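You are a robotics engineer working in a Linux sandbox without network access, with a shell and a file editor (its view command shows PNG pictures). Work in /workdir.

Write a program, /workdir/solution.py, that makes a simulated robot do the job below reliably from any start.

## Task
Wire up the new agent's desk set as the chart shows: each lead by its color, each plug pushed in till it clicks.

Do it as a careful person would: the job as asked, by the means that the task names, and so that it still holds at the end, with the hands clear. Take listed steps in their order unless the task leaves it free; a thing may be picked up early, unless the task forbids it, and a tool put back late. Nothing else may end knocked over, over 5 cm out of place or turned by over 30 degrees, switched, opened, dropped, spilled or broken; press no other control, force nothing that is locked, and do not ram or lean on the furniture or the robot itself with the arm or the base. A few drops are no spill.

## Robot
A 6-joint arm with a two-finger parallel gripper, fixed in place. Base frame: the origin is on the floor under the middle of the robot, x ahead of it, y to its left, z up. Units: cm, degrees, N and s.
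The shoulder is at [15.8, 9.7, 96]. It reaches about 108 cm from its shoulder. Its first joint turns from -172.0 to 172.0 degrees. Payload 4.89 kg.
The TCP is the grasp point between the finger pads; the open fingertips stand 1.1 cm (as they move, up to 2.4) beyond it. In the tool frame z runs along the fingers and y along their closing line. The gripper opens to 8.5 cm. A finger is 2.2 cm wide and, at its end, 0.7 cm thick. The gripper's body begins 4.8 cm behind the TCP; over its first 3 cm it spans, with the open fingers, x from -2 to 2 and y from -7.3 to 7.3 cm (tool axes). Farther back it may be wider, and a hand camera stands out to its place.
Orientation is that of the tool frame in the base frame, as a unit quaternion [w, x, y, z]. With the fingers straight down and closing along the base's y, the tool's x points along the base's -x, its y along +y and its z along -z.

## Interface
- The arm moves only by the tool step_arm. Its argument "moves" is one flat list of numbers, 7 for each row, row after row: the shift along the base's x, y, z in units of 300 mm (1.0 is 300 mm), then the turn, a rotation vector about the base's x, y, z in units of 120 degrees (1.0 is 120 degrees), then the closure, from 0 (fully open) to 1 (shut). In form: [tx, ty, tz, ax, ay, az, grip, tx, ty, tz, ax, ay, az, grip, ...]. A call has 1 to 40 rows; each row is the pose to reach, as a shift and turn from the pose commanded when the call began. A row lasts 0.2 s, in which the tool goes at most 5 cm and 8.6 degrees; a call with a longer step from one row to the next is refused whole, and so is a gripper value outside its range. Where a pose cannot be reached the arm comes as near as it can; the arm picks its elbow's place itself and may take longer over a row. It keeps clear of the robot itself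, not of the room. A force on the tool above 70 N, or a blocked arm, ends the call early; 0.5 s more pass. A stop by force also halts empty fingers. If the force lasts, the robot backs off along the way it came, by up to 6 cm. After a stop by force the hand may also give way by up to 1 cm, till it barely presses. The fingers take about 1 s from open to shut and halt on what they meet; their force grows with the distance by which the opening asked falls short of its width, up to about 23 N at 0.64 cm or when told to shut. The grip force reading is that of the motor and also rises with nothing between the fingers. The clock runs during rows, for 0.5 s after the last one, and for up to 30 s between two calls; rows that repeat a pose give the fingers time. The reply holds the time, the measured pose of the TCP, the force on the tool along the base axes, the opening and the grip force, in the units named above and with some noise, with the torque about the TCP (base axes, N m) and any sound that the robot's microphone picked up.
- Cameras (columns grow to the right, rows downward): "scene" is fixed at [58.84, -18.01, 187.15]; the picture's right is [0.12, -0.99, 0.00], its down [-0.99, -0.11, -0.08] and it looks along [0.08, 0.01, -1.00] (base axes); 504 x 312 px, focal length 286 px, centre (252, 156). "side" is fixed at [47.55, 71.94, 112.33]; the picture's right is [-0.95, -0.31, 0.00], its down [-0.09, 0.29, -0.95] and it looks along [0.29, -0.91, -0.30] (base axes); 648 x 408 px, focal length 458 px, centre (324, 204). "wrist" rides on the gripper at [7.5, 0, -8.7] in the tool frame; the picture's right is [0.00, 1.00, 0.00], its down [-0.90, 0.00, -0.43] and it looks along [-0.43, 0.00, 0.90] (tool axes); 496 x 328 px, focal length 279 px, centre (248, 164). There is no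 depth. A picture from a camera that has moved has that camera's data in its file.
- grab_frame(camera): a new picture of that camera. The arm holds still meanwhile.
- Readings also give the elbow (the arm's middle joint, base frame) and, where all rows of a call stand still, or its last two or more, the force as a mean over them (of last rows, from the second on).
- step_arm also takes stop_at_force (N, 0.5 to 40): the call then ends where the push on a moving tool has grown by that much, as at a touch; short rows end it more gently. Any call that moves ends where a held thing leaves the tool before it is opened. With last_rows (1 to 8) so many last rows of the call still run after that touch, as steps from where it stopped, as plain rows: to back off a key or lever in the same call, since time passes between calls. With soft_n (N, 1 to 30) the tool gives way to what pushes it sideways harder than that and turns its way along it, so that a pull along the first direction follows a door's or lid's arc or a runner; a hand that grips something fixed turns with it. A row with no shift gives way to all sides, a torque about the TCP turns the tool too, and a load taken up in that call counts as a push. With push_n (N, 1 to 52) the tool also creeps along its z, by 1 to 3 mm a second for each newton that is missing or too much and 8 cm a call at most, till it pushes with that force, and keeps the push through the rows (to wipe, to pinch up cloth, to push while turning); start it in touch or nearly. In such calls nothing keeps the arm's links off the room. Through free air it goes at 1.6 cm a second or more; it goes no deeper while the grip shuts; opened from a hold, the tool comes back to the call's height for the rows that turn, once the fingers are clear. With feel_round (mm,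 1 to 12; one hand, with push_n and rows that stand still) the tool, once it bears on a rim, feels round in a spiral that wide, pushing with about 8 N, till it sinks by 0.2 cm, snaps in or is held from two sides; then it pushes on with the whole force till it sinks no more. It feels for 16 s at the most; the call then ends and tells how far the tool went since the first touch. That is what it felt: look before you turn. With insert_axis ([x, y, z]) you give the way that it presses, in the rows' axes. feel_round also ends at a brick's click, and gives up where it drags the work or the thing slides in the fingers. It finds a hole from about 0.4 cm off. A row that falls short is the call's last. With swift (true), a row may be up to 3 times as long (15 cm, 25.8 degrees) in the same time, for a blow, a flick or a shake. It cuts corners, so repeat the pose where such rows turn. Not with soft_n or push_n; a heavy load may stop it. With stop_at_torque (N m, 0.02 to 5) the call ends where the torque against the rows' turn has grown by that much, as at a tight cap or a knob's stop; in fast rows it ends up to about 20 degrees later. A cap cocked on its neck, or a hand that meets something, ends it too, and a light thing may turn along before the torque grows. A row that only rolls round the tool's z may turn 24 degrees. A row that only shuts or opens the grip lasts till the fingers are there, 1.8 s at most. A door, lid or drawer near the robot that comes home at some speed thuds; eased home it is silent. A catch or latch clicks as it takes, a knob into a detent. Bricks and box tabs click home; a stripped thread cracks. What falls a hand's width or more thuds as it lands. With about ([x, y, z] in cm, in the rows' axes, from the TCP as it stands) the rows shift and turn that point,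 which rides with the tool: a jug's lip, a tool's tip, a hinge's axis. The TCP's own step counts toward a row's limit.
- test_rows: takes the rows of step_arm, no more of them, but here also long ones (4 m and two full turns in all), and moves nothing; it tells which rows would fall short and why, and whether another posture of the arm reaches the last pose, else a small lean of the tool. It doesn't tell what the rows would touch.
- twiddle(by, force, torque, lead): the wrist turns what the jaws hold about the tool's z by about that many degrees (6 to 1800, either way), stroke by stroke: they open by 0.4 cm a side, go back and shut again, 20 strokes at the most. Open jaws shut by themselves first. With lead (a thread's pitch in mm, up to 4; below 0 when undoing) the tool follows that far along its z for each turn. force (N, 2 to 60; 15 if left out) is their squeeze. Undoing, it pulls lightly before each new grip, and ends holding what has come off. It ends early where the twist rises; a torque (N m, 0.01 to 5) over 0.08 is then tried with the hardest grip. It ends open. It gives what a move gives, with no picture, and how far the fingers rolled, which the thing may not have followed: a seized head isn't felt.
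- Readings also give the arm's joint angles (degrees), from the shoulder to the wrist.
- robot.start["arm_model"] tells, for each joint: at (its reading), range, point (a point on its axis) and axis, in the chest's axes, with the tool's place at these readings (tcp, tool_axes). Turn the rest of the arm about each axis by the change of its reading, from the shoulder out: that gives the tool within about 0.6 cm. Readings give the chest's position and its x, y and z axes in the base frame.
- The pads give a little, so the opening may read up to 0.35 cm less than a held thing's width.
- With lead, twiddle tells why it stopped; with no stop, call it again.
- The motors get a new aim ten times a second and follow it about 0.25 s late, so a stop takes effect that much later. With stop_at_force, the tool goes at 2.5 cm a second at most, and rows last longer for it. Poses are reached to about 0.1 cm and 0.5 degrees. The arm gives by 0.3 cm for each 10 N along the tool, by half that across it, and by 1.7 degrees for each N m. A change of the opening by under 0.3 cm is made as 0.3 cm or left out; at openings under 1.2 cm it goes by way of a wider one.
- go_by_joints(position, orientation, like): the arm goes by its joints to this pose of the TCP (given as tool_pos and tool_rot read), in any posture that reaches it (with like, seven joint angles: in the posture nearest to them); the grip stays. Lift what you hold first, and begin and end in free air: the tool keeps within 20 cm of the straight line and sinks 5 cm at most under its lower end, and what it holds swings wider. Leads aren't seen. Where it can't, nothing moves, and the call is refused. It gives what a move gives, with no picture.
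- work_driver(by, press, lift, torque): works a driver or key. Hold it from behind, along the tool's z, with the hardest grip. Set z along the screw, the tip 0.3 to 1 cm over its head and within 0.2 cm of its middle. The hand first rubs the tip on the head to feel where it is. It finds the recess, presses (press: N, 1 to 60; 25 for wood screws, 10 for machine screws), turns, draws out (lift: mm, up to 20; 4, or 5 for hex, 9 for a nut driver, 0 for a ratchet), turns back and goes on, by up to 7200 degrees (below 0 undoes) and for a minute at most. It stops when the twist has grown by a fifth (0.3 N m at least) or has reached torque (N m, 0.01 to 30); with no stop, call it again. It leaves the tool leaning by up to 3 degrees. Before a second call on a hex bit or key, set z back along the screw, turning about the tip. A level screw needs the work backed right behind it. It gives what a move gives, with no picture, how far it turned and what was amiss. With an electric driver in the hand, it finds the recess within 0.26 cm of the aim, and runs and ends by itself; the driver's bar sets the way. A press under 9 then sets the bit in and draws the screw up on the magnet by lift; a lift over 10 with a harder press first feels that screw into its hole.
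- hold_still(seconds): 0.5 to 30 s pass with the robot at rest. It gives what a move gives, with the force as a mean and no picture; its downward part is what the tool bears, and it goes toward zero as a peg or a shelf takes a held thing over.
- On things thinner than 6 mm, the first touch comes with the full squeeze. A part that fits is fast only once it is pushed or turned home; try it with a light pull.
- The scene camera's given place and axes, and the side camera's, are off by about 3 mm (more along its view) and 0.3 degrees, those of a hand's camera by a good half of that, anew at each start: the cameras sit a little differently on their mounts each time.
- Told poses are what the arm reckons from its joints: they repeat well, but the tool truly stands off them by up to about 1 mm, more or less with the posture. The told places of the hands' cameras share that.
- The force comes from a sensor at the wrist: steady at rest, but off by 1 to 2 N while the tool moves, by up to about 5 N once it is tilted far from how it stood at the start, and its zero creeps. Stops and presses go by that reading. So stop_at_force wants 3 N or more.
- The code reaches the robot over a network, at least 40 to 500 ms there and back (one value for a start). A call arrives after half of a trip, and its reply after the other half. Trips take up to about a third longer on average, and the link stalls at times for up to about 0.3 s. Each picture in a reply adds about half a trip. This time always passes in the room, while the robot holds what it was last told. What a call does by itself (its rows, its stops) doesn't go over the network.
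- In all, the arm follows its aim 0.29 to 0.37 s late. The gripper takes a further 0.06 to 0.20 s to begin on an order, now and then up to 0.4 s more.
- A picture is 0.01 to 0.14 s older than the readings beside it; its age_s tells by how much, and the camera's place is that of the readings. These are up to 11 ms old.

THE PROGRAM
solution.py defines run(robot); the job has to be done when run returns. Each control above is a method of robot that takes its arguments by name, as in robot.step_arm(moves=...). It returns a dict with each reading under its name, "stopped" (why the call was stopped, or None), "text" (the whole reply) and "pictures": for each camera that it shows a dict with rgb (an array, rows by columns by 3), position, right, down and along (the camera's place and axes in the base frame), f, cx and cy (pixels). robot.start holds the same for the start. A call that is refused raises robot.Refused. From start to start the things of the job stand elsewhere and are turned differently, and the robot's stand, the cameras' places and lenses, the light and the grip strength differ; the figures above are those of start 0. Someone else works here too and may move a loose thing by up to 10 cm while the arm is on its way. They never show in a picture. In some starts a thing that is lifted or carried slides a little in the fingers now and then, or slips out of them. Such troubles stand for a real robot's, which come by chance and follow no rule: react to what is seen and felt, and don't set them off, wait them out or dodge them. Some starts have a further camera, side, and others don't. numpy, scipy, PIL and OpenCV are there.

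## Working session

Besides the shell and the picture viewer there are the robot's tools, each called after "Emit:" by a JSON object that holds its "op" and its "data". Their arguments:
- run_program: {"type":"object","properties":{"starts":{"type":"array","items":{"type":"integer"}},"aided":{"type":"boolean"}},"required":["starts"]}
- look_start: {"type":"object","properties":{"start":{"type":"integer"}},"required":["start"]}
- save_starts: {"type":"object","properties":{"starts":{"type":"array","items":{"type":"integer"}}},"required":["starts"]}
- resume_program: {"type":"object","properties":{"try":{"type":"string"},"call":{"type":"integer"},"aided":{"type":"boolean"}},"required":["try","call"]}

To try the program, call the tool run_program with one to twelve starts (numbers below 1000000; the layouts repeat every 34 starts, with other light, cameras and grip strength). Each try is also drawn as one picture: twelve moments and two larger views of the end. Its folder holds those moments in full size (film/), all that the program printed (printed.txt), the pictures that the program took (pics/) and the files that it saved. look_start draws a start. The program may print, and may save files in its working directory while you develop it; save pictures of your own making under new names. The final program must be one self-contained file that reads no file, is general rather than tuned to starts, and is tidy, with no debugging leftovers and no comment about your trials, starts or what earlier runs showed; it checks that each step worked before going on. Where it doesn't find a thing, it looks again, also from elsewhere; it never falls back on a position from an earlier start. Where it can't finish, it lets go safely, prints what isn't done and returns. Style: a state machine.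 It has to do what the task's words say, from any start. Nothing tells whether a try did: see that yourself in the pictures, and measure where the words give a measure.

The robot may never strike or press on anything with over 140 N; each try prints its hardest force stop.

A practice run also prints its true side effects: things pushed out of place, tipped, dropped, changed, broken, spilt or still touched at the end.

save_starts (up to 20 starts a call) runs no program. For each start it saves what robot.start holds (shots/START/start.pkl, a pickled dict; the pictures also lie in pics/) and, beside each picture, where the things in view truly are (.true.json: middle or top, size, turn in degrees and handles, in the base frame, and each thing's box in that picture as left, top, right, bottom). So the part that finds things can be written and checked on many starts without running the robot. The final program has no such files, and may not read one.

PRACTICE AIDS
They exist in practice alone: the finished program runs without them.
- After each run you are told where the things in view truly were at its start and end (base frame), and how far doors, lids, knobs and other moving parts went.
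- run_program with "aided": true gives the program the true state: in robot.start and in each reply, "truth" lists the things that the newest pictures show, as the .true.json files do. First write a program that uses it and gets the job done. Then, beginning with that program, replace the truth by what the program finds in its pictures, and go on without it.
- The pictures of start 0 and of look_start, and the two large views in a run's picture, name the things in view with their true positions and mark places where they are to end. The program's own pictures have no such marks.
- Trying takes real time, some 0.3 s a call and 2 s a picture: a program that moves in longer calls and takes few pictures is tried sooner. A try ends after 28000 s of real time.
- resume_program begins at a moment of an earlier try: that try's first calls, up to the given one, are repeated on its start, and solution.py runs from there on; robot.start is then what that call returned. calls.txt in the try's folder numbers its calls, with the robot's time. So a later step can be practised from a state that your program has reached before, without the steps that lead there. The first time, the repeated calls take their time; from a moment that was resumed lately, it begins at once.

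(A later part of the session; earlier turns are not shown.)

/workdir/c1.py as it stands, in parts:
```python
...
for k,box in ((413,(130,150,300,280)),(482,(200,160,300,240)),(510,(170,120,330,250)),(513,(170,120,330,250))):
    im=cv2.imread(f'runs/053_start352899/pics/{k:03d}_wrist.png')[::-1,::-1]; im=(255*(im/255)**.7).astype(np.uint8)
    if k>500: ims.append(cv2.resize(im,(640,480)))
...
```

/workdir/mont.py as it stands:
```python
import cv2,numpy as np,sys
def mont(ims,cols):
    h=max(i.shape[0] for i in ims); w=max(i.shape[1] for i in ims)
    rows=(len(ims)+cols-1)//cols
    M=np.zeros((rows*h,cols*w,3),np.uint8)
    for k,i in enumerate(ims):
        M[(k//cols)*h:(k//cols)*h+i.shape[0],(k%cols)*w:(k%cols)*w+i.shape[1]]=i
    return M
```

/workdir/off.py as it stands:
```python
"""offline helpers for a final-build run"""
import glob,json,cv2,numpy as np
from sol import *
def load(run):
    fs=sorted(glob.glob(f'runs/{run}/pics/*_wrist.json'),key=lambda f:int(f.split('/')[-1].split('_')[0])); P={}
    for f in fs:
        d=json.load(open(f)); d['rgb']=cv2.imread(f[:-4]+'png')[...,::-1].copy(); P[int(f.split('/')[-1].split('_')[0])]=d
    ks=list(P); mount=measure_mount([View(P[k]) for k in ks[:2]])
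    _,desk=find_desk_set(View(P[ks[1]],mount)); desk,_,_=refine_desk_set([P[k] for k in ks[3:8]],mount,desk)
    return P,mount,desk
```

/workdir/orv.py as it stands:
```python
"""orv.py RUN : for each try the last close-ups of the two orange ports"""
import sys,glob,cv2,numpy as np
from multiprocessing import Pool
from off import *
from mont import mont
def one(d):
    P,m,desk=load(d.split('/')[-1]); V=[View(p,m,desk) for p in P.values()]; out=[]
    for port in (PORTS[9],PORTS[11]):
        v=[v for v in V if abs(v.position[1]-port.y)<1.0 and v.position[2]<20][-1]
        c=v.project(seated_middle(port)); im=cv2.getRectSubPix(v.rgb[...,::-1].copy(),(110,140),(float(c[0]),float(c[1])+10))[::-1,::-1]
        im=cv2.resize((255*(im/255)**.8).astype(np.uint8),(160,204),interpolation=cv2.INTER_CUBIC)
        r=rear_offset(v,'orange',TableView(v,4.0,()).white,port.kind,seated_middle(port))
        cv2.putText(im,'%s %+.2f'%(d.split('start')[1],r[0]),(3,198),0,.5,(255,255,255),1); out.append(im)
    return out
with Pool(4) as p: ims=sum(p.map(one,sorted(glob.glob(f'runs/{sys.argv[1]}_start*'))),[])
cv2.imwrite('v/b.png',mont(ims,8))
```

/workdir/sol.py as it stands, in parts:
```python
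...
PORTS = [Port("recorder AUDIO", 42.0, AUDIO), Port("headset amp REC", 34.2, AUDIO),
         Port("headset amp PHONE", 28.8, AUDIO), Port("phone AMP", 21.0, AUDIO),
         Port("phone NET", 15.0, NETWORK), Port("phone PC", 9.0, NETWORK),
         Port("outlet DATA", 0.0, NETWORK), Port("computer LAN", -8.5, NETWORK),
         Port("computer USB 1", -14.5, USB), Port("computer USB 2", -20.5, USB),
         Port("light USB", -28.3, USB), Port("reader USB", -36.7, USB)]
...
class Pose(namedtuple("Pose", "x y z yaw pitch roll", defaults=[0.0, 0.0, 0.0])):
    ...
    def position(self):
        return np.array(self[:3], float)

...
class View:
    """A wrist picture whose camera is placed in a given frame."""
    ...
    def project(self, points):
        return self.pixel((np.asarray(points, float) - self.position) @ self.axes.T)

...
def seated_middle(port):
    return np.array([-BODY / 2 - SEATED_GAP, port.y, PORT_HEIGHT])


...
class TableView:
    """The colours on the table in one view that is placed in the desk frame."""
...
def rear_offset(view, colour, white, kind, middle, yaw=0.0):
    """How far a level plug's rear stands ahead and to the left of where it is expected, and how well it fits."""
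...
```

View /workdir/v/b.png

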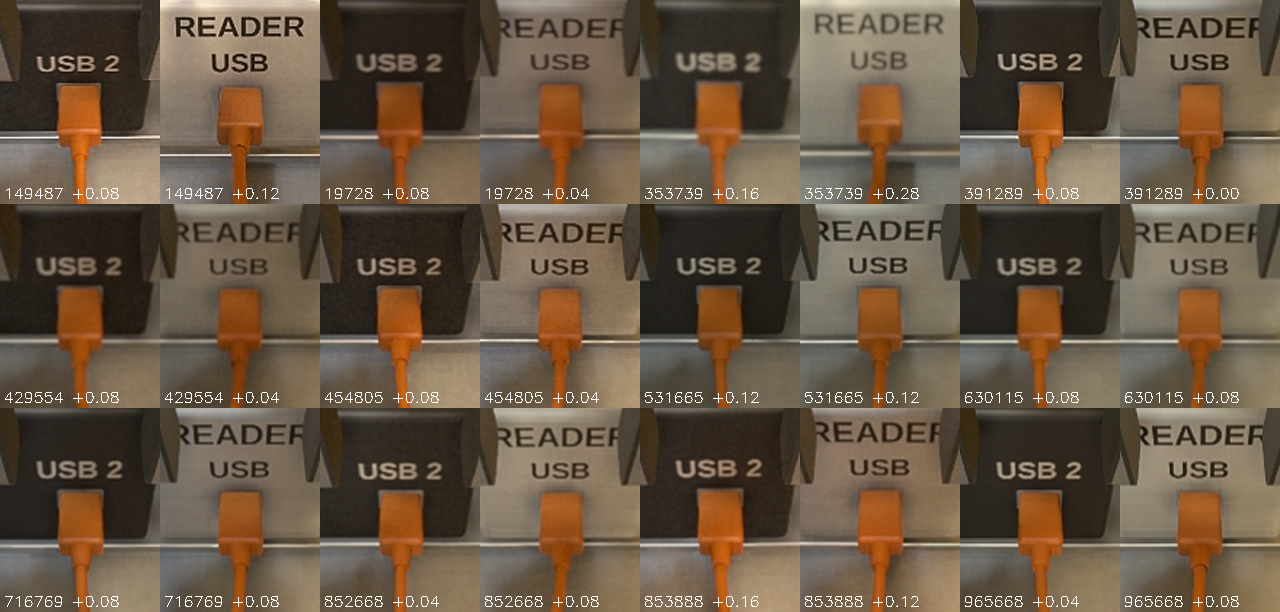

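Emit:
{"op": "run_program", "data": {"starts": [600499,55204,941450,789587,775787,372889,53750,501451,394052,609279,813021,6440]}}

```text
start 600499: the program ran to its end; ended at 751 s after 462 calls; force stops 0; side effects: none; picture: runs/062_start600499/film.png
truly, at the start (base frame, cm): red lead middle [58.6, -13.9, 74.3]; red plug middle [68.4, -8.1, 74.5], turned -74.0 degrees; red plug middle [70.4, -13.7, 74.5], turned -81.0 degrees; green lead middle [48.3, -3.8, 74.3]; green plug middle [59.1, 0.3, 74.5], turned -84.0 degrees; green plug middle [59.8, -5.6, 74.5], turned -84.0 degrees; blue lead middle [47.9, -31.8, 74.3]; blue plug middle [58.6, -27.5, 74.6], turned -80.0 degrees; blue plug middle [59.3, -33.2, 74.6], turned -84.0 degrees; yellow lead middle [54.3, -24.6, 74.3]; yellow plug middle [64.2, -21.1, 74.6], turned -87.0 degrees; yellow plug middle [66.5, -26.9, 74.6], turned -97.0 degrees; purple lead middle [51.8, -65.2, 74.3]; purple plug middle [63.1, -64.3, 74.5], turned -101.0 degrees; purple plug middle [62.0, -70.2, 74.5], turned -101.0 degrees; orange lead middle [57.4, -39.8, 74.3]
truly, at the end (base frame, cm): red lead middle [64.3, 2.6, 75.8]; red plug middle [75.3, 6.5, 77.3], turned -90.0 degrees; red plug middle [75.3, -1.3, 77.3], turned -90.0 degrees; green lead middle [64.4, -11.4, 75.8]; green plug middle [75.3, -6.7, 77.3], turned -90.0 degrees; green plug middle [75.3, -14.5, 77.3], turned -90.0 degrees; blue lead middle [64.8, -27.3, 75.8]; blue plug middle [75.3, -20.5, 77.3], turned -90.0 degrees; blue plug middle [75.3, -35.5, 77.3], turned -90.0 degrees; yellow lead middle [65.0, -35.2, 75.7]; yellow plug middle [75.3, -26.6, 77.3], turned -90.0 degrees; yellow plug middle [75.3, -44.0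, 77.3], turned -90.0 degrees; purple lead middle [64.6, -56.9, 75.8]; purple plug middle [75.1, -50.1, 77.3], turned -90.0 degrees; purple plug middle [75.1, -63.9, 77.3], turned -90.0 degrees; orange lead middle [64.8, -64.1, 75.9]
All twelve plugs have clicked home.

start 55204: the program ran to its end; ended at 899 s after 574 calls; force stops 0; side effects: none; picture: runs/062_start55204/film.png
truly, at the start (base frame, cm): red lead middle [61.8, 0.0, 74.3]; red plug middle [71.5, 6.3, 74.5], turned -72.0 degrees; red plug middle [73.3, 0.6, 74.5], turned -72.0 degrees; green lead middle [49.2, 10.3, 74.3]; green plug middle [60.8, 9.2, 74.5], turned -110.0 degrees; green plug middle [58.7, 3.6, 74.6], turned -110.0 degrees; blue lead middle [54.6, -17.7, 74.5]; blue plug middle [66.0, -19.7, 74.7], turned -115.0 degrees; blue plug middle [63.4, -25.1, 74.6], turned -115.0 degrees; yellow lead middle [58.1, -12.4, 74.3]; yellow plug middle [68.0, -6.5, 74.6], turned -74.0 degrees; yellow plug middle [69.7, -12.3, 74.6], turned -74.0 degrees; purple lead middle [58.7, -57.6, 74.3]; purple plug middle [69.9, -55.9, 74.5], turned -97.0 degrees; purple plug middle [69.2, -61.9, 74.5], turned -97.0 degrees; orange lead middle [54.2, -36.2, 74.3]
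truly, at the end (base frame, cm): red lead middle [64.3, 17.6, 75.8]; red plug middle [75.4, 21.5, 77.3], turned -90.0 degrees; red plug middle [75.4, 13.7, 77.3], turned -90.0 degrees; green lead middle [64.4, 3.6, 75.7]; green plug middle [75.4, 8.3, 77.3], turned -90.0 degrees; green plug middle [75.3, 0.5, 77.3], turned -90.0 degrees; blue lead middle [64.7, -13.0, 75.7]; blue plug middle [75.3, -5.5, 77.3], turned -90.0 degrees; blue plug middle [75.3, -20.5, 77.3], turned -90.0 degrees; yellow lead middle [65.0, -20.3, 75.7]; yellow plug middle [75.3, -11.5, 77.3], turned -90.0 degrees; yellow plug middle [75.3, -29.0, 77.3], turned -90.0 degrees; purple lead middle [64.6, -41.9, 75.7]; purple plug middle [75.1, -35.1, 77.2], turned -90.0 degrees; purple plug middle [75.1, -48.9, 77.3], turned -90.0 degrees; orange lead middle [64.8, -49.1, 75.9]
All twelve plugs have clicked home.

start 941450: the program ran to its end; ended at 837 s after 505 calls; force stops 0; side effects: none; picture: runs/062_start941450/film.png
truly, at the start (base frame, cm): red lead middle [64.4, 12.1, 74.3]; red plug middle [76.0, 13.0, 74.5], turned -101.0 degrees; red plug middle [74.9, 7.1, 74.5], turned -101.0 degrees; green lead middle [66.3, 31.4, 74.3]; green plug middle [77.3, 27.7, 74.5], turned -123.0 degrees; green plug middle [74.0, 22.7, 74.5], turned -123.0 degrees; blue lead middle [55.7, -20.9, 74.3]; blue plug middle [64.8, -13.8, 74.6], turned -67.0 degrees; blue plug middle [67.2, -19.4, 74.6], turned -67.0 degrees; yellow lead middle [63.9, -5.8, 74.3]; yellow plug middle [73.5, 0.7, 74.6], turned -71.0 degrees; yellow plug middle [75.4, -5.0, 74.6], turned -71.0 degrees; purple lead middle [60.7, -49.1, 74.3]; purple plug middle [72.1, -48.6, 74.5],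 turned -103.0 degrees; purple plug middle [70.7, -54.4, 74.5], turned -103.0 degrees; orange lead middle [65.2, -34.5, 74.3]
truly, at the end (base frame, cm): red lead middle [69.3, 23.1, 75.8]; red plug middle [80.3, 26.5, 77.3], turned -90.0 degrees; red plug middle [80.3, 18.7, 77.3], turned -90.0 degrees; green lead middle [69.3, 9.3, 75.8]; green plug middle [80.3, 13.3, 77.3], turned -90.0 degrees; green plug middle [80.3, 5.5, 77.3], turned -90.0 degrees; blue lead middle [69.7, -7.9, 75.8]; blue plug middle [80.3, -0.5, 77.3], turned -90.0 degrees; blue plug middle [80.3, -15.5, 77.3], turned -90.0 degrees; yellow lead middle [70.0, -15.3, 75.7]; yellow plug middle [80.3, -6.5, 77.3], turned -90.0 degrees; yellow plug middle [80.3, -24.0, 77.3], turned -90.0 degrees; purple lead middle [69.6, -36.7, 75.8]; purple plug middle [80.1, -30.0, 77.3], turned -90.0 degrees; purple plug middle [80.1, -43.8, 77.4], turned -90.0 degrees; orange lead middle [69.8, -44.1, 75.7]
All twelve plugs have clicked home.

start 789587: the program ran to its end; ended at 876 s after 467 calls; force stops 0; side effects: none; picture: runs/062_start789587/film.png
truly, at the start (base frame, cm): red lead middle [45.1, -10.8, 74.3]; red plug middle [56.7, -9.5, 74.5], turned -98.0 degrees; red plug middle [55.8, -15.4, 74.6], turned -98.0 degrees; green lead middle [50.0, 11.1, 74.3]; green plug middle [61.3, 8.9, 74.5], turned -116.0 degrees; green plug middle [58.7, 3.5, 74.5], turned -116.0 degrees; blue lead middle [52.3, -29.9, 74.3]; blue plug middle [63.8, -28.9, 74.6], turned -100.0 degrees; blue plug middle [62.8, -34.8, 74.6], turned -100.0 degrees; yellow lead middle [56.0, -17.8, 74.3]; yellow plug middle [67.2, -13.5, 74.6], turned -106.0 degrees; yellow plug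 middle [65.6, -19.3, 74.6], turned -106.0 degrees; purple lead middle [52.3, -62.2, 74.3]; purple plug middle [63.4, -59.7, 74.5], turned -93.0 degrees; purple plug middle [63.1, -65.7, 74.5], turned -93.0 degrees; orange lead middle [45.6, -45.0, 74.3]
truly, at the end (base frame, cm): red lead middle [59.3, 7.5, 75.8]; red plug middle [70.3, 11.5, 77.3], turned -90.0 degrees; red plug middle [70.4, 3.7, 77.3], turned -90.0 degrees; green lead middle [59.3, -5.7, 75.8]; green plug middle [70.3, -1.7, 77.3], turned -90.0 degrees; green plug middle [70.4, -9.5, 77.3], turned -90.0 degrees; blue lead middle [59.7, -22.9, 75.8]; blue plug middle [70.3, -15.5, 77.3], turned -90.0 degrees; blue plug middle [70.3, -30.5, 77.3], turned -90.0 degrees; yellow lead middle [60.6, -32.0, 75.7]; yellow plug middle [70.3, -21.5, 77.3], turned -90.0 degrees; yellow plug middle [70.3, -39.0, 77.3], turned -90.0 degrees; purple lead middle [59.6, -51.8, 75.7]; purple plug middle [70.1, -45.0, 77.3], turned -90.0 degrees; purple plug middle [70.1, -58.8, 77.3], turned -90.0 degrees; orange lead middle [59.8, -59.1, 75.8]
The plug in the computer LAN port is not surely home; pressing it again.
All twelve plugs have clicked home.

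start 775787: the program ran to its end; ended at 932 s after 576 calls; force stops 0; side effects: none; picture: runs/062_start775787/film.png
truly, at the start (base frame, cm): red lead middle [57.2, -11.1, 74.3]; red plug middle [67.3, -5.3, 74.5], turned -75.0 degrees; red plug middle [68.9, -11.0, 74.5], turned -75.0 degrees; green lead middle [53.5, 5.5, 74.3]; green plug middle [64.8, 8.2, 74.5], turned -91.0 degrees; green plug middle [64.6, 2.2, 74.5], turned -91.0 degrees; blue lead middle [57.8, -41.1, 74.3]; blue plug middle [65.9, -32.9, 74.6], turned -60.0 degrees; blue plug middle [69.0, -38.0, 74.6], turned -60.0 degrees; yellow lead middle [55.7, -23.1, 74.3]; yellow plug middle [67.1, -21.4, 74.6], turned -97.0 degrees; yellow plug middle [66.4, -27.4, 74.6], turned -97.0 degrees; purple lead middle [59.4, -70.9, 74.3]; purple plug middle [68.9, -64.7, 74.5], turned -73.0 degrees; purple plug middle [70.7, -70.5, 74.5], turned -73.0 degrees; orange lead middle [56.7, -54.3, 74.3]
truly, at the end (base frame, cm): red lead middle [64.3, 7.7, 75.8]; red plug middle [75.4, 11.5, 77.3], turned -90.0 degrees; red plug middle [75.4, 3.7, 77.3], turned -90.0 degrees; green lead middle [64.4, -6.6, 75.8]; green plug middle [75.3, -1.7, 77.3], turned -90.0 degrees; green plug middle [75.3, -9.5, 77.3], turned -90.0 degrees; blue lead middle [64.7, -23.0, 75.7]; blue plug middle [75.3, -15.5, 77.3], turned -90.0 degrees; blue plug middle [75.3, -30.5, 77.3], turned -90.0 degrees; yellow lead middle [65.0, -30.3, 75.8]; yellow plug middle [75.3, -21.6, 77.3], turned -90.0 degrees; yellow plug middle [75.3, -39.0, 77.3], turned -90.0 degrees; purple lead middle [64.6, -52.0, 75.7]; purple plug middle [75.1, -45.1, 77.3], turned -90.0 degrees; purple plug middle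 [75.1, -58.9, 77.3], turned -90.0 degrees; orange lead middle [64.8, -59.2, 75.9]
All twelve plugs have clicked home.

start 372889: the program ran to its end; ended at 1062 s after 616 calls; force stops 0; side effects: none; picture: runs/062_start372889/film.png
truly, at the start (base frame, cm): red lead middle [60.7, -6.7, 74.3]; red plug middle [71.9, -3.9, 74.5], turned -91.0 degrees; red plug middle [71.8, -9.9, 74.5], turned -91.0 degrees; green lead middle [63.9, 11.0, 74.3]; green plug middle [75.5, 10.6, 74.5], turned -107.0 degrees; green plug middle [73.8, 4.8, 74.5], turned -107.0 degrees; blue lead middle [54.9, -30.7, 74.4]; blue plug middle [63.8, -23.2, 74.7], turned -65.0 degrees; blue plug middle [66.3, -28.7, 74.6], turned -65.0 degrees; yellow lead middle [61.1, -23.0, 74.3]; yellow plug middle [69.4, -14.9, 74.6], turned -61.0 degrees; yellow plug middle [72.3, -20.2, 74.6], turned -61.0 degrees; purple lead middle [51.9, -52.4, 74.2]; purple plug middle [63.0, -50.3, 74.5], turned -95.0 degrees; purple plug middle [62.5, -56.3, 74.5], turned -95.0 degrees; orange lead middle [64.1, -39.0, 74.3]
truly, at the end (base frame, cm): red lead middle [69.3, 12.5, 75.8]; red plug middle [80.3, 16.5, 77.3], turned -90.0 degrees; red plug middle [80.3, 8.7, 77.3], turned -90.0 degrees; green lead middle [69.3, -1.3, 75.7]; green plug middle [80.3, 3.3, 77.3], turned -90.0 degrees; green plug middle [80.3, -4.5, 77.3], turned -90.0 degrees; blue lead middle [69.7, -18.1, 75.8]; blue plug middle [80.3, -10.5, 77.3], turned -90.0 degrees; blue plug middle [80.3, -25.5, 77.3], turned -90.0 degrees; yellow lead middle [70.0, -25.0, 75.7]; yellow plug middle [80.3, -16.5, 77.3], turned -90.0 degrees; yellow plug middle [80.3, -34.0, 77.3], turned -90.0 degrees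; purple lead middle [69.6, -46.9, 75.8]; purple plug middle [80.1, -40.0, 77.3], turned -90.0 degrees; purple plug middle [80.1, -53.8, 77.3], turned -90.0 degrees; orange lead middle [69.8, -54.1, 75.7]
The blue lead is caught; putting it back.
The plug in the computer USB 2 port is not surely home; pressing it again.
The plug in the computer LAN port is not surely home; pressing it again.
The plug in the phone PC port is not surely home; pressing it again.
All twelve plugs have clicked home.

start 53750: the program ran to its end; ended at 905 s after 513 calls; force stops 0; side effects: none; picture: runs/062_start53750/film.png
truly, at the start (base frame, cm): red lead middle [60.2, -1.4, 74.3]; red plug middle [71.8, -1.3, 74.5], turned -104.0 degrees; red plug middle [70.3, -7.1, 74.5], turned -104.0 degrees; green lead middle [60.9, 11.8, 74.3]; green plug middle [70.9, 17.7, 74.5], turned -75.0 degrees; green plug middle [72.5, 11.9, 74.5], turned -75.0 degrees; blue lead middle [50.9, -22.3, 74.4]; blue plug middle [62.5, -22.7, 74.6], turned -107.0 degrees; blue plug middle [60.6, -28.5, 74.7], turned -107.0 degrees; yellow lead middle [61.4, -19.4, 74.3]; yellow plug middle [70.1, -16.7, 74.6], turned -60.0 degrees; yellow plug middle [73.1, -21.9, 74.6], turned -60.0 degrees; purple lead middle [57.7, -46.3, 74.3]; purple plug middle [69.0, -46.9, 74.5], turned -109.0 degrees; purple plug middle [67.1, -52.6, 74.5], turned -109.0 degrees; orange lead middle [56.6, -31.4, 74.3]
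truly, at the end (base frame, cm): red lead middle [64.3, 17.7, 75.8]; red plug middle [75.3, 21.5, 77.3], turned -90.0 degrees; red plug middle [75.4, 13.7, 77.3], turned -90.0 degrees; green lead middle [64.3, 4.2, 75.8]; green plug middle [75.3, 8.3, 77.3], turned -90.0 degrees; green plug middle [75.4, 0.5, 77.3], turned -90.0 degrees; blue lead middle [64.7, -13.0, 75.8]; blue plug middle [75.3, -5.5, 77.3], turned -90.0 degrees; blue plug middle [75.3, -20.5, 77.3], turned -90.0 degrees; yellow lead middle [65.6, -18.3, 75.7]; yellow plug middle [75.3, -11.5, 77.3], turned -90.0 degrees; yellow plug middle [75.3, -29.0, 77.3], turned -90.0 degrees; purple lead middle [64.7, -41.4, 75.8]; purple plug middle [75.1, -35.0, 77.3], turned -90.0 degrees; purple plug middle [75.1, -48.8, 77.3], turned -90.0 degrees; orange lead middle [64.8, -49.1, 75.8]
All twelve plugs have clicked home.

start 501451: the program ran to its end; ended at 848 s after 529 calls; force stops 0; side effects: none; picture: runs/062_start501451/film.png
truly, at the start (base frame, cm): red lead middle [56.2, -14.7, 74.3]; red plug middle [67.0, -10.2, 74.5], turned -82.0 degrees; red plug middle [67.7, -16.2, 74.5], turned -82.0 degrees; green lead middle [41.1, 3.8, 74.2]; green plug middle [52.6, 5.4, 74.5], turned -97.0 degrees; green plug middle [51.8, -0.6, 74.5], turned -97.0 degrees; blue lead middle [44.5, -31.3, 74.3]; blue plug middle [56.0, -29.9, 74.6], turned -98.0 degrees; blue plug middle [55.1, -35.8, 74.6], turned -98.0 degrees; yellow lead middle [52.5, -25.6, 74.3]; yellow plug middle [62.6, -21.7, 74.6], turned -74.0 degrees; yellow plug middle [64.3, -27.5, 74.6], turned -74.0 degrees; purple lead middle [41.6, -53.7, 74.2]; purple plug middle [52.3, -49.7, 74.5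], turned -85.0 degrees; purple plug middle [52.8, -55.6, 74.5], turned -85.0 degrees; orange lead middle [54.7, -57.5, 74.4]
truly, at the end (base frame, cm): red lead middle [59.6, 7.7, 75.5]; red plug middle [70.3, 11.5, 77.3], turned -90.0 degrees; red plug middle [70.4, 3.7, 77.3], turned -90.0 degrees; green lead middle [59.4, -6.2, 75.7]; green plug middle [70.4, -1.7, 77.3], turned -90.0 degrees; green plug middle [70.3, -9.5, 77.3], turned -90.0 degrees; blue lead middle [59.7, -22.9, 75.8]; blue plug middle [70.3, -15.5, 77.3], turned -90.0 degrees; blue plug middle [70.3, -30.5, 77.3], turned -90.0 degrees; yellow lead middle [60.1, -29.3, 75.7]; yellow plug middle [70.3, -21.5, 77.3], turned -90.0 degrees; yellow plug middle [70.3, -39.0, 77.3], turned -90.0 degrees; purple lead middle [59.7, -51.4, 75.8]; purple plug middle [70.1, -45.0, 77.3], turned -90.0 degrees; purple plug middle [70.1, -58.8, 77.3], turned -90.0 degrees; orange lead middle [59.8, -59.1, 75.7]
All twelve plugs have clicked home.

start 394052: the program ran to its end; ended at 821 s after 506 calls; force stops 0; side effects: none; picture: runs/062_start394052/film.png
truly, at the start (base frame, cm): red lead middle [63.7, -6.8, 74.3]; red plug middle [73.5, -0.6, 74.5], turned -73.0 degrees; red plug middle [75.3, -6.3, 74.5], turned -73.0 degrees; green lead middle [60.0, 7.5, 74.3]; green plug middle [71.2, 10.5, 74.5], turned -90.0 degrees; green plug middle [71.1, 4.5, 74.5], turned -90.0 degrees; blue lead middle [66.0, -31.6, 74.3]; blue plug middle [77.3, -34.2, 74.6], turned -118.0 degrees; blue plug middle [74.5, -39.5, 74.6], turned -118.0 degrees; yellow lead middle [60.1, -19.0, 74.3]; yellow plug middle [71.3, -16.2, 74.6], turned -91.0 degrees; yellow plug middle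 [71.2, -22.2, 74.6], turned -91.0 degrees; purple lead middle [64.5, -62.4, 74.3]; purple plug middle [74.6, -58.9, 74.5], turned -89.0 degrees; purple plug middle [76.2, -64.7, 74.5], turned -93.0 degrees; orange lead middle [56.5, -51.4, 74.3]
truly, at the end (base frame, cm): red lead middle [69.3, 7.5, 75.8]; red plug middle [80.3, 11.5, 77.3], turned -90.0 degrees; red plug middle [80.3, 3.7, 77.3], turned -90.0 degrees; green lead middle [69.4, -5.8, 75.7]; green plug middle [80.3, -1.7, 77.3], turned -90.0 degrees; green plug middle [80.3, -9.5, 77.3], turned -90.0 degrees; blue lead middle [69.7, -23.0, 75.7]; blue plug middle [80.3, -15.5, 77.3], turned -90.0 degrees; blue plug middle [80.3, -30.5, 77.3], turned -90.0 degrees; yellow lead middle [69.9, -30.3, 75.8]; yellow plug middle [80.3, -21.5, 77.3], turned -90.0 degrees; yellow plug middle [80.3, -39.0, 77.3], turned -90.0 degrees; purple lead middle [69.6, -51.9, 75.7]; purple plug middle [80.1, -45.0, 77.3], turned -90.0 degrees; purple plug middle [80.1, -58.8, 77.3], turned -90.0 degrees; orange lead middle [69.8, -59.1, 75.9]
The plug in the headset amp PHONE port is not surely home; pressing it again.
All twelve plugs have clicked home.

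start 609279: the program ran to its end; ended at 775 s after 497 calls; force stops 0; side effects: none; picture: runs/062_start609279/film.png
truly, at the start (base frame, cm): red lead middle [66.9, -3.7, 74.3]; red plug middle [77.7, 0.7, 74.5], turned -83.0 degrees; red plug middle [78.4, -5.3, 74.5], turned -83.0 degrees; green lead middle [58.9, 13.3, 74.3]; green plug middle [69.7, 17.6, 74.5], turned -83.0 degrees; green plug middle [70.4, 11.6, 74.5], turned -83.0 degrees; blue lead middle [64.8, -26.7, 74.3]; blue plug middle [76.4, -26.4, 74.6], turned -104.0 degrees; blue plug middle [74.9, -32.3, 74.6], turned -104.0 degrees; yellow lead middle [67.1, -14.9, 74.3]; yellow plug middle [78.4, -12.5, 74.6], turned -93.0 degrees; yellow plug middle [78.1, -18.4, 74.6], turned -93.0 degrees; purple lead middle [60.8, -61.4, 74.3]; purple plug middle [69.0, -53.5, 74.5], turned -61.0 degrees; purple plug middle [71.9, -58.8, 74.5], turned -61.0 degrees; orange lead middle [53.8, -31.2, 74.3]
truly, at the end (base frame, cm): red lead middle [69.3, 17.6, 75.8]; red plug middle [80.3, 21.5, 77.3], turned -90.0 degrees; red plug middle [80.3, 13.7, 77.3], turned -90.0 degrees; green lead middle [69.4, 3.6, 75.7]; green plug middle [80.4, 8.3, 77.3], turned -90.0 degrees; green plug middle [80.3, 0.5, 77.3], turned -90.0 degrees; blue lead middle [69.7, -13.0, 75.8]; blue plug middle [80.3, -5.5, 77.3], turned -90.0 degrees; blue plug middle [80.3, -20.5, 77.3], turned -90.0 degrees; yellow lead middle [70.0, -20.3, 75.7]; yellow plug middle [80.3, -11.5, 77.3], turned -90.0 degrees; yellow plug middle [80.3, -29.0, 77.3], turned -90.0 degrees; purple lead middle [69.8, -41.4, 75.8]; purple plug middle [80.1, -35.0, 77.3], turned -90.0 degrees; purple plug middle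 [80.1, -48.8, 77.3], turned -90.0 degrees; orange lead middle [69.8, -49.1, 75.7]
All twelve plugs have clicked home.

start 813021: the program ran to its end; ended at 951 s after 484 calls; force stops 0; side effects: none; picture: runs/062_start813021/film.png
truly, at the start (base frame, cm): red lead middle [61.4, -1.7, 74.3]; red plug middle [70.8, 4.6, 74.5], turned -70.0 degrees; red plug middle [73.2, -0.9, 74.5], turned -75.0 degrees; green lead middle [66.6, 17.1, 74.3]; green plug middle [75.1, 24.9, 74.5], turned -63.0 degrees; green plug middle [77.9, 19.6, 74.5], turned -63.0 degrees; blue lead middle [64.3, -25.7, 74.5]; blue plug middle [75.6, -22.6, 74.6], turned -90.0 degrees; blue plug middle [75.4, -28.6, 74.6], turned -89.0 degrees; yellow lead middle [67.7, -13.4, 74.3]; yellow plug middle [79.6, -11.7, 74.6], turned -92.0 degrees; yellow plug middle [77.9, -16.5, 74.6], turned -91.0 degrees; purple lead middle [57.1, -45.3, 74.3]; purple plug middle [68.4, -45.5, 74.5], turned -107.0 degrees; purple plug middle [66.7, -51.3, 74.5], turned -107.0 degrees; orange lead middle [61.5, -33.3, 74.4]
truly, at the end (base frame, cm): red lead middle [74.3, 17.6, 75.7]; red plug middle [85.4, 21.5, 77.3], turned -90.0 degrees; red plug middle [85.3, 13.7, 77.3], turned -90.0 degrees; green lead middle [74.3, 4.2, 75.8]; green plug middle [85.4, 8.3, 77.3], turned -90.0 degrees; green plug middle [85.3, 0.5, 77.3], turned -90.0 degrees; blue lead middle [74.8, -13.3, 75.7]; blue plug middle [85.3, -5.5, 77.3], turned -90.0 degrees; blue plug middle [85.3, -20.6, 77.3], turned -90.0 degrees; yellow lead middle [75.0, -20.3, 75.7]; yellow plug middle [85.3, -11.6, 77.3], turned -90.0 degrees; yellow plug middle [85.3, -29.1, 77.3], turned -90.0 degrees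; purple lead middle [74.6, -42.0, 75.8]; purple plug middle [85.1, -35.1, 77.3], turned -90.0 degrees; purple plug middle [85.1, -48.9, 77.3], turned -90.0 degrees; orange lead middle [74.8, -48.9, 75.7]
The plug in the phone NET port is not surely home; pressing it again.
All twelve plugs have clicked home.

start 6440: the program ran to its end; ended at 1223 s after 740 calls; force stops 0; side effects: none; picture: runs/062_start6440/film.png
truly, at the start (base frame, cm): red lead middle [58.8, -5.8, 74.3]; red plug middle [68.3, 0.9, 74.5], turned -70.0 degrees; red plug middle [70.4, -4.8, 74.5], turned -70.0 degrees; green lead middle [47.1, 12.8, 74.3]; green plug middle [58.5, 10.9, 74.5], turned -115.0 degrees; green plug middle [56.0, 5.4, 74.5], turned -115.0 degrees; blue lead middle [60.3, -19.4, 74.4]; blue plug middle [70.3, -25.1, 74.7], turned -132.0 degrees; blue plug middle [66.5, -29.2, 74.7], turned -132.0 degrees; yellow lead middle [60.9, -21.3, 74.4]; yellow plug middle [69.7, -13.7, 74.7], turned -64.0 degrees; yellow plug middle [72.3, -19.1, 74.6], turned -65.0 degrees; purple lead middle [53.1, -61.6, 74.3]; purple plug middle [60.2, -52.7, 74.5], turned -54.0 degrees; purple plug middle [63.7, -57.5, 74.5], turned -54.0 degrees; orange lead middle [56.8, -48.5, 74.3]
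truly, at the end (base frame, cm): red lead middle [64.3, 12.6, 75.8]; red plug middle [75.4, 16.5, 77.3], turned -90.0 degrees; red plug middle [75.4, 8.7, 77.3], turned -90.0 degrees; green lead middle [64.4, 0.0, 75.8]; green plug middle [75.3, 3.3, 77.3], turned -90.0 degrees; green plug middle [75.3, -4.5, 77.3], turned -90.0 degrees; blue lead middle [66.8, -18.1, 76.3]; blue plug middle [75.3, -25.6, 77.3], turned -90.0 degrees; blue plug middle [75.3, -10.6, 77.3], turned -90.0 degrees; yellow lead middle [65.6, -23.0, 76.1]; yellow plug middle [75.2, -16.6, 77.3], turned -88.0 degrees; yellow plug middle [75.3, -34.0, 77.3], turned -90.0 degrees; purple lead middle [64.6, -46.9, 75.8]; purple plug middle [75.1, -40.1, 77.3], turned -90.0 degrees; purple plug middle [75.1, -53.9, 77.3], turned -90.0 degrees; orange lead middle [64.8, -54.2, 75.8]
The blue plug doesn't lie flat; taking it aslant.
All twelve plugs have clicked home.
```

```bash
cd /workdir && python orv.py 062; ls runs/062_start6440/pics | grep png | sed 's/_wrist.png//' | sort -n | tail -14 | tr '\n' ' '; cat > t_a.py <<'E'
from off import *
import sys
P,m,desk=load(sys.argv[1]); col='red red green green blue yellow blue yellow purple orange purple orange'.split()
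for k in list(P)[-12:]:
    v=View(P[k],m,desk); i=int(np.argmin([abs(p.y-v.position[1]) for p in PORTS])); port=PORTS[i]
    w=TableView(v,4.0,PORTS).white
    print(k,port.name,np.round(rear_offset(v,col[i],w,port.kind,seated_middle(port)),2))
E
python t_a.py 062_start6440
```

```text
747 767 775 777 779 781 783 785 787 789 791 794 796 798 775 outlet DATA [0.16 0.   0.96]
777 computer LAN [ 0.08 -0.04  0.94]
779 computer USB 1 [ 0.16 -0.04  0.96]
781 computer USB 2 [ 0.12 -0.08  0.95]
783 light USB [0.16 0.   0.96]
785 reader USB [ 0.12 -0.04  0.96]
787 phone PC [ 0.   -0.08  0.93]
789 phone NET [0.16 0.   0.96]
791 phone AMP [0.04 0.   0.95]
794 headset amp PHONE [0.   0.   0.95]
796 headset amp REC [0.   0.   0.94]
798 recorder AUDIO [0.04 0.   0.96]
```

View /workdir/v/b.png

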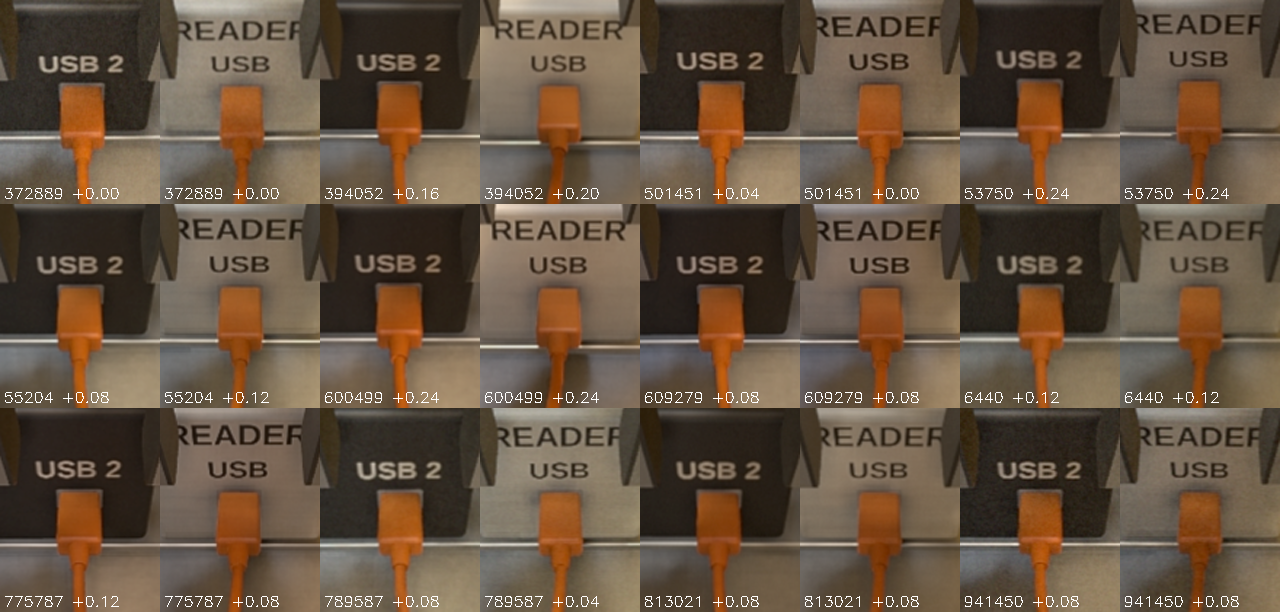

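View /workdir/runs/062_start6440/film.png

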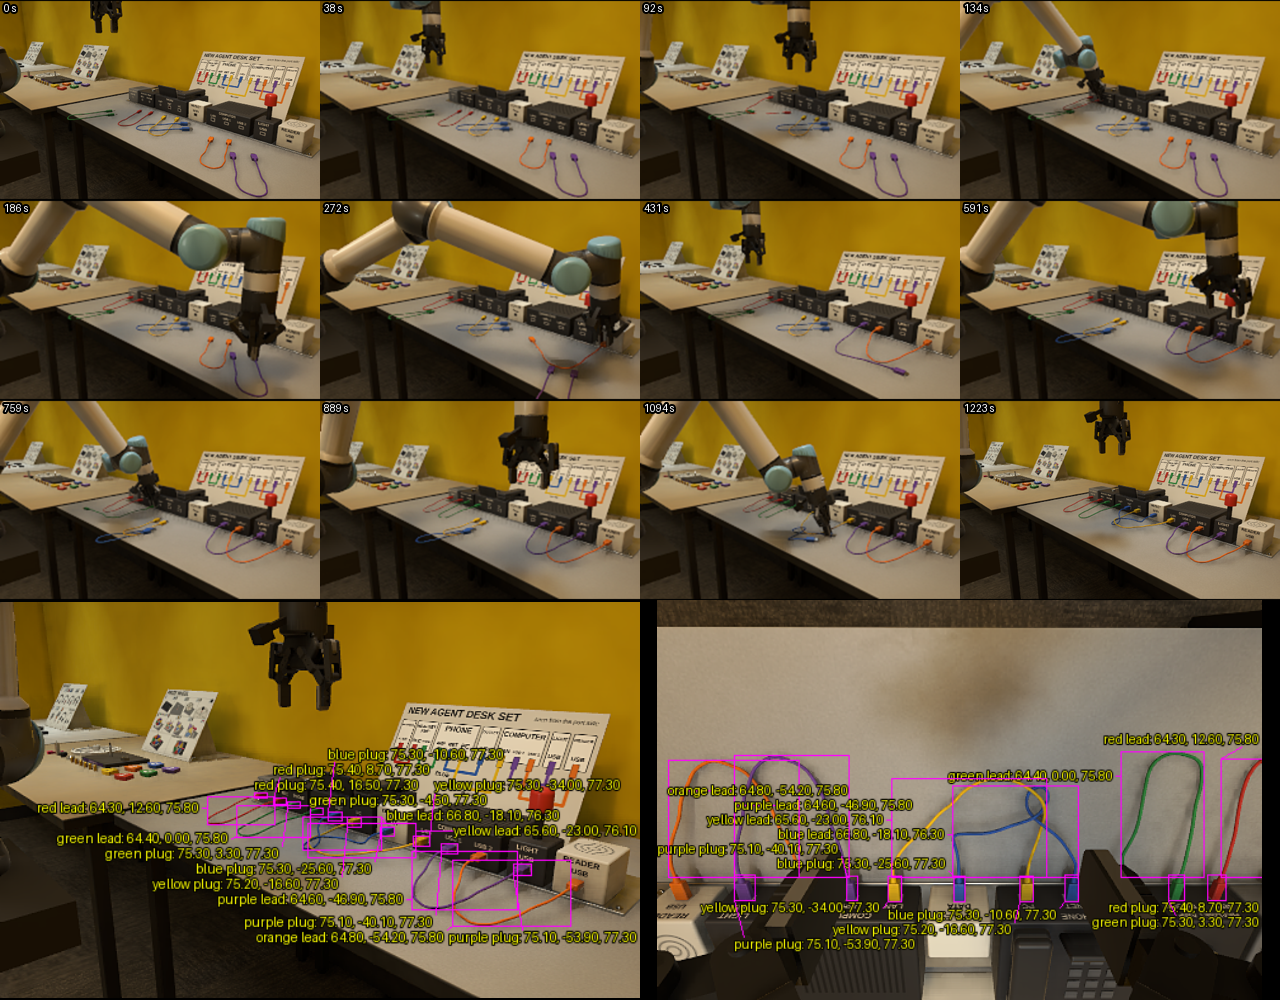

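```bash
cd /workdir && cat > t_a.py <<'E'
from off import *
import sys
from mont import mont
P,m,desk=load('062_start6440'); ims=[]
for k,i in ((787,5),(777,7),(789,4),(775,6)):
    v=View(P[k],m,desk); c=v.project(seated_middle(PORTS[i])).astype(int)
    im=v.rgb[c[1]-45:c[1]+45,c[0]-40:c[0]+40][::-1,::-1,::-1]; im=cv2.resize((255*(im/255)**.7).astype(np.uint8),None,fx=3.6,fy=3.6,interpolation=cv2.INTER_CUBIC)
    cv2.putText(im,PORTS[i].name,(3,315),0,.5,(255,255,255),1); ims.append(im)
cv2.imwrite('v/a.png',mont(ims,4))
E
python t_a.py; ls runs | grep -E "^0(4[1-9]|5|6)" | wc -l; ls runs/062_start6440
```

```text
88
calls.txt
film
film.png
pics
printed.txt
solution.py
```

View /workdir/v/a.png

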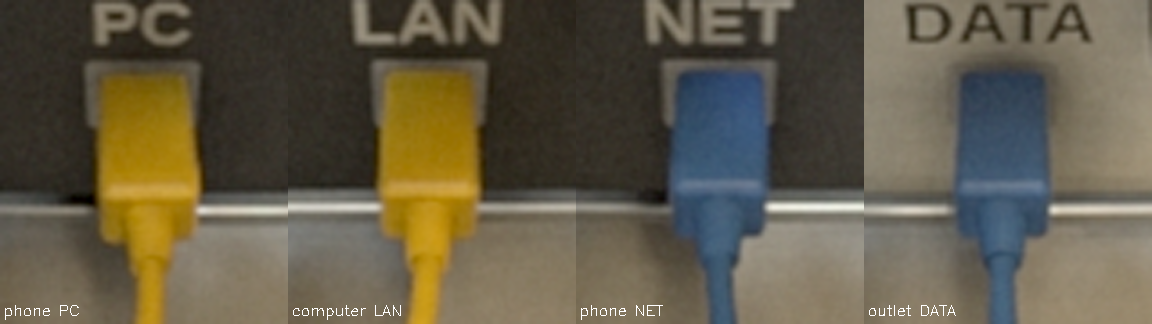

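```bash
cd /workdir && python - <<'E'
import random,os
used={int(d.split('start')[1].split('_')[0]) for d in os.listdir('runs') if 'start' in d}
random.seed(63)
for lay in ([21,21,1,2,14,13,22,26,0,3,7,16],[4,6,8,10,12,15,17,18,20,23,27,28],[29,31,32,21,14,13,1,2,11,19,22,30]):
    out=[]
    for l in lay:
        while (s:=random.randrange(29000)*34+l) in used: pass
        used.add(s); out.append(s)
    print(out)
E
cmp solution.py final_062.py && echo same
```

```text
[495945, 494925, 327625, 281794, 539560, 735093, 96990, 430840, 835516, 87485, 84021, 734654]
[225594, 323958, 82356, 920832, 699902, 341987, 938689, 831420, 680938, 66935, 247853, 737148]
[941455, 970969, 142594, 365589, 261610, 304993, 667455, 750620, 33603, 37215, 976774, 664832]
same
```

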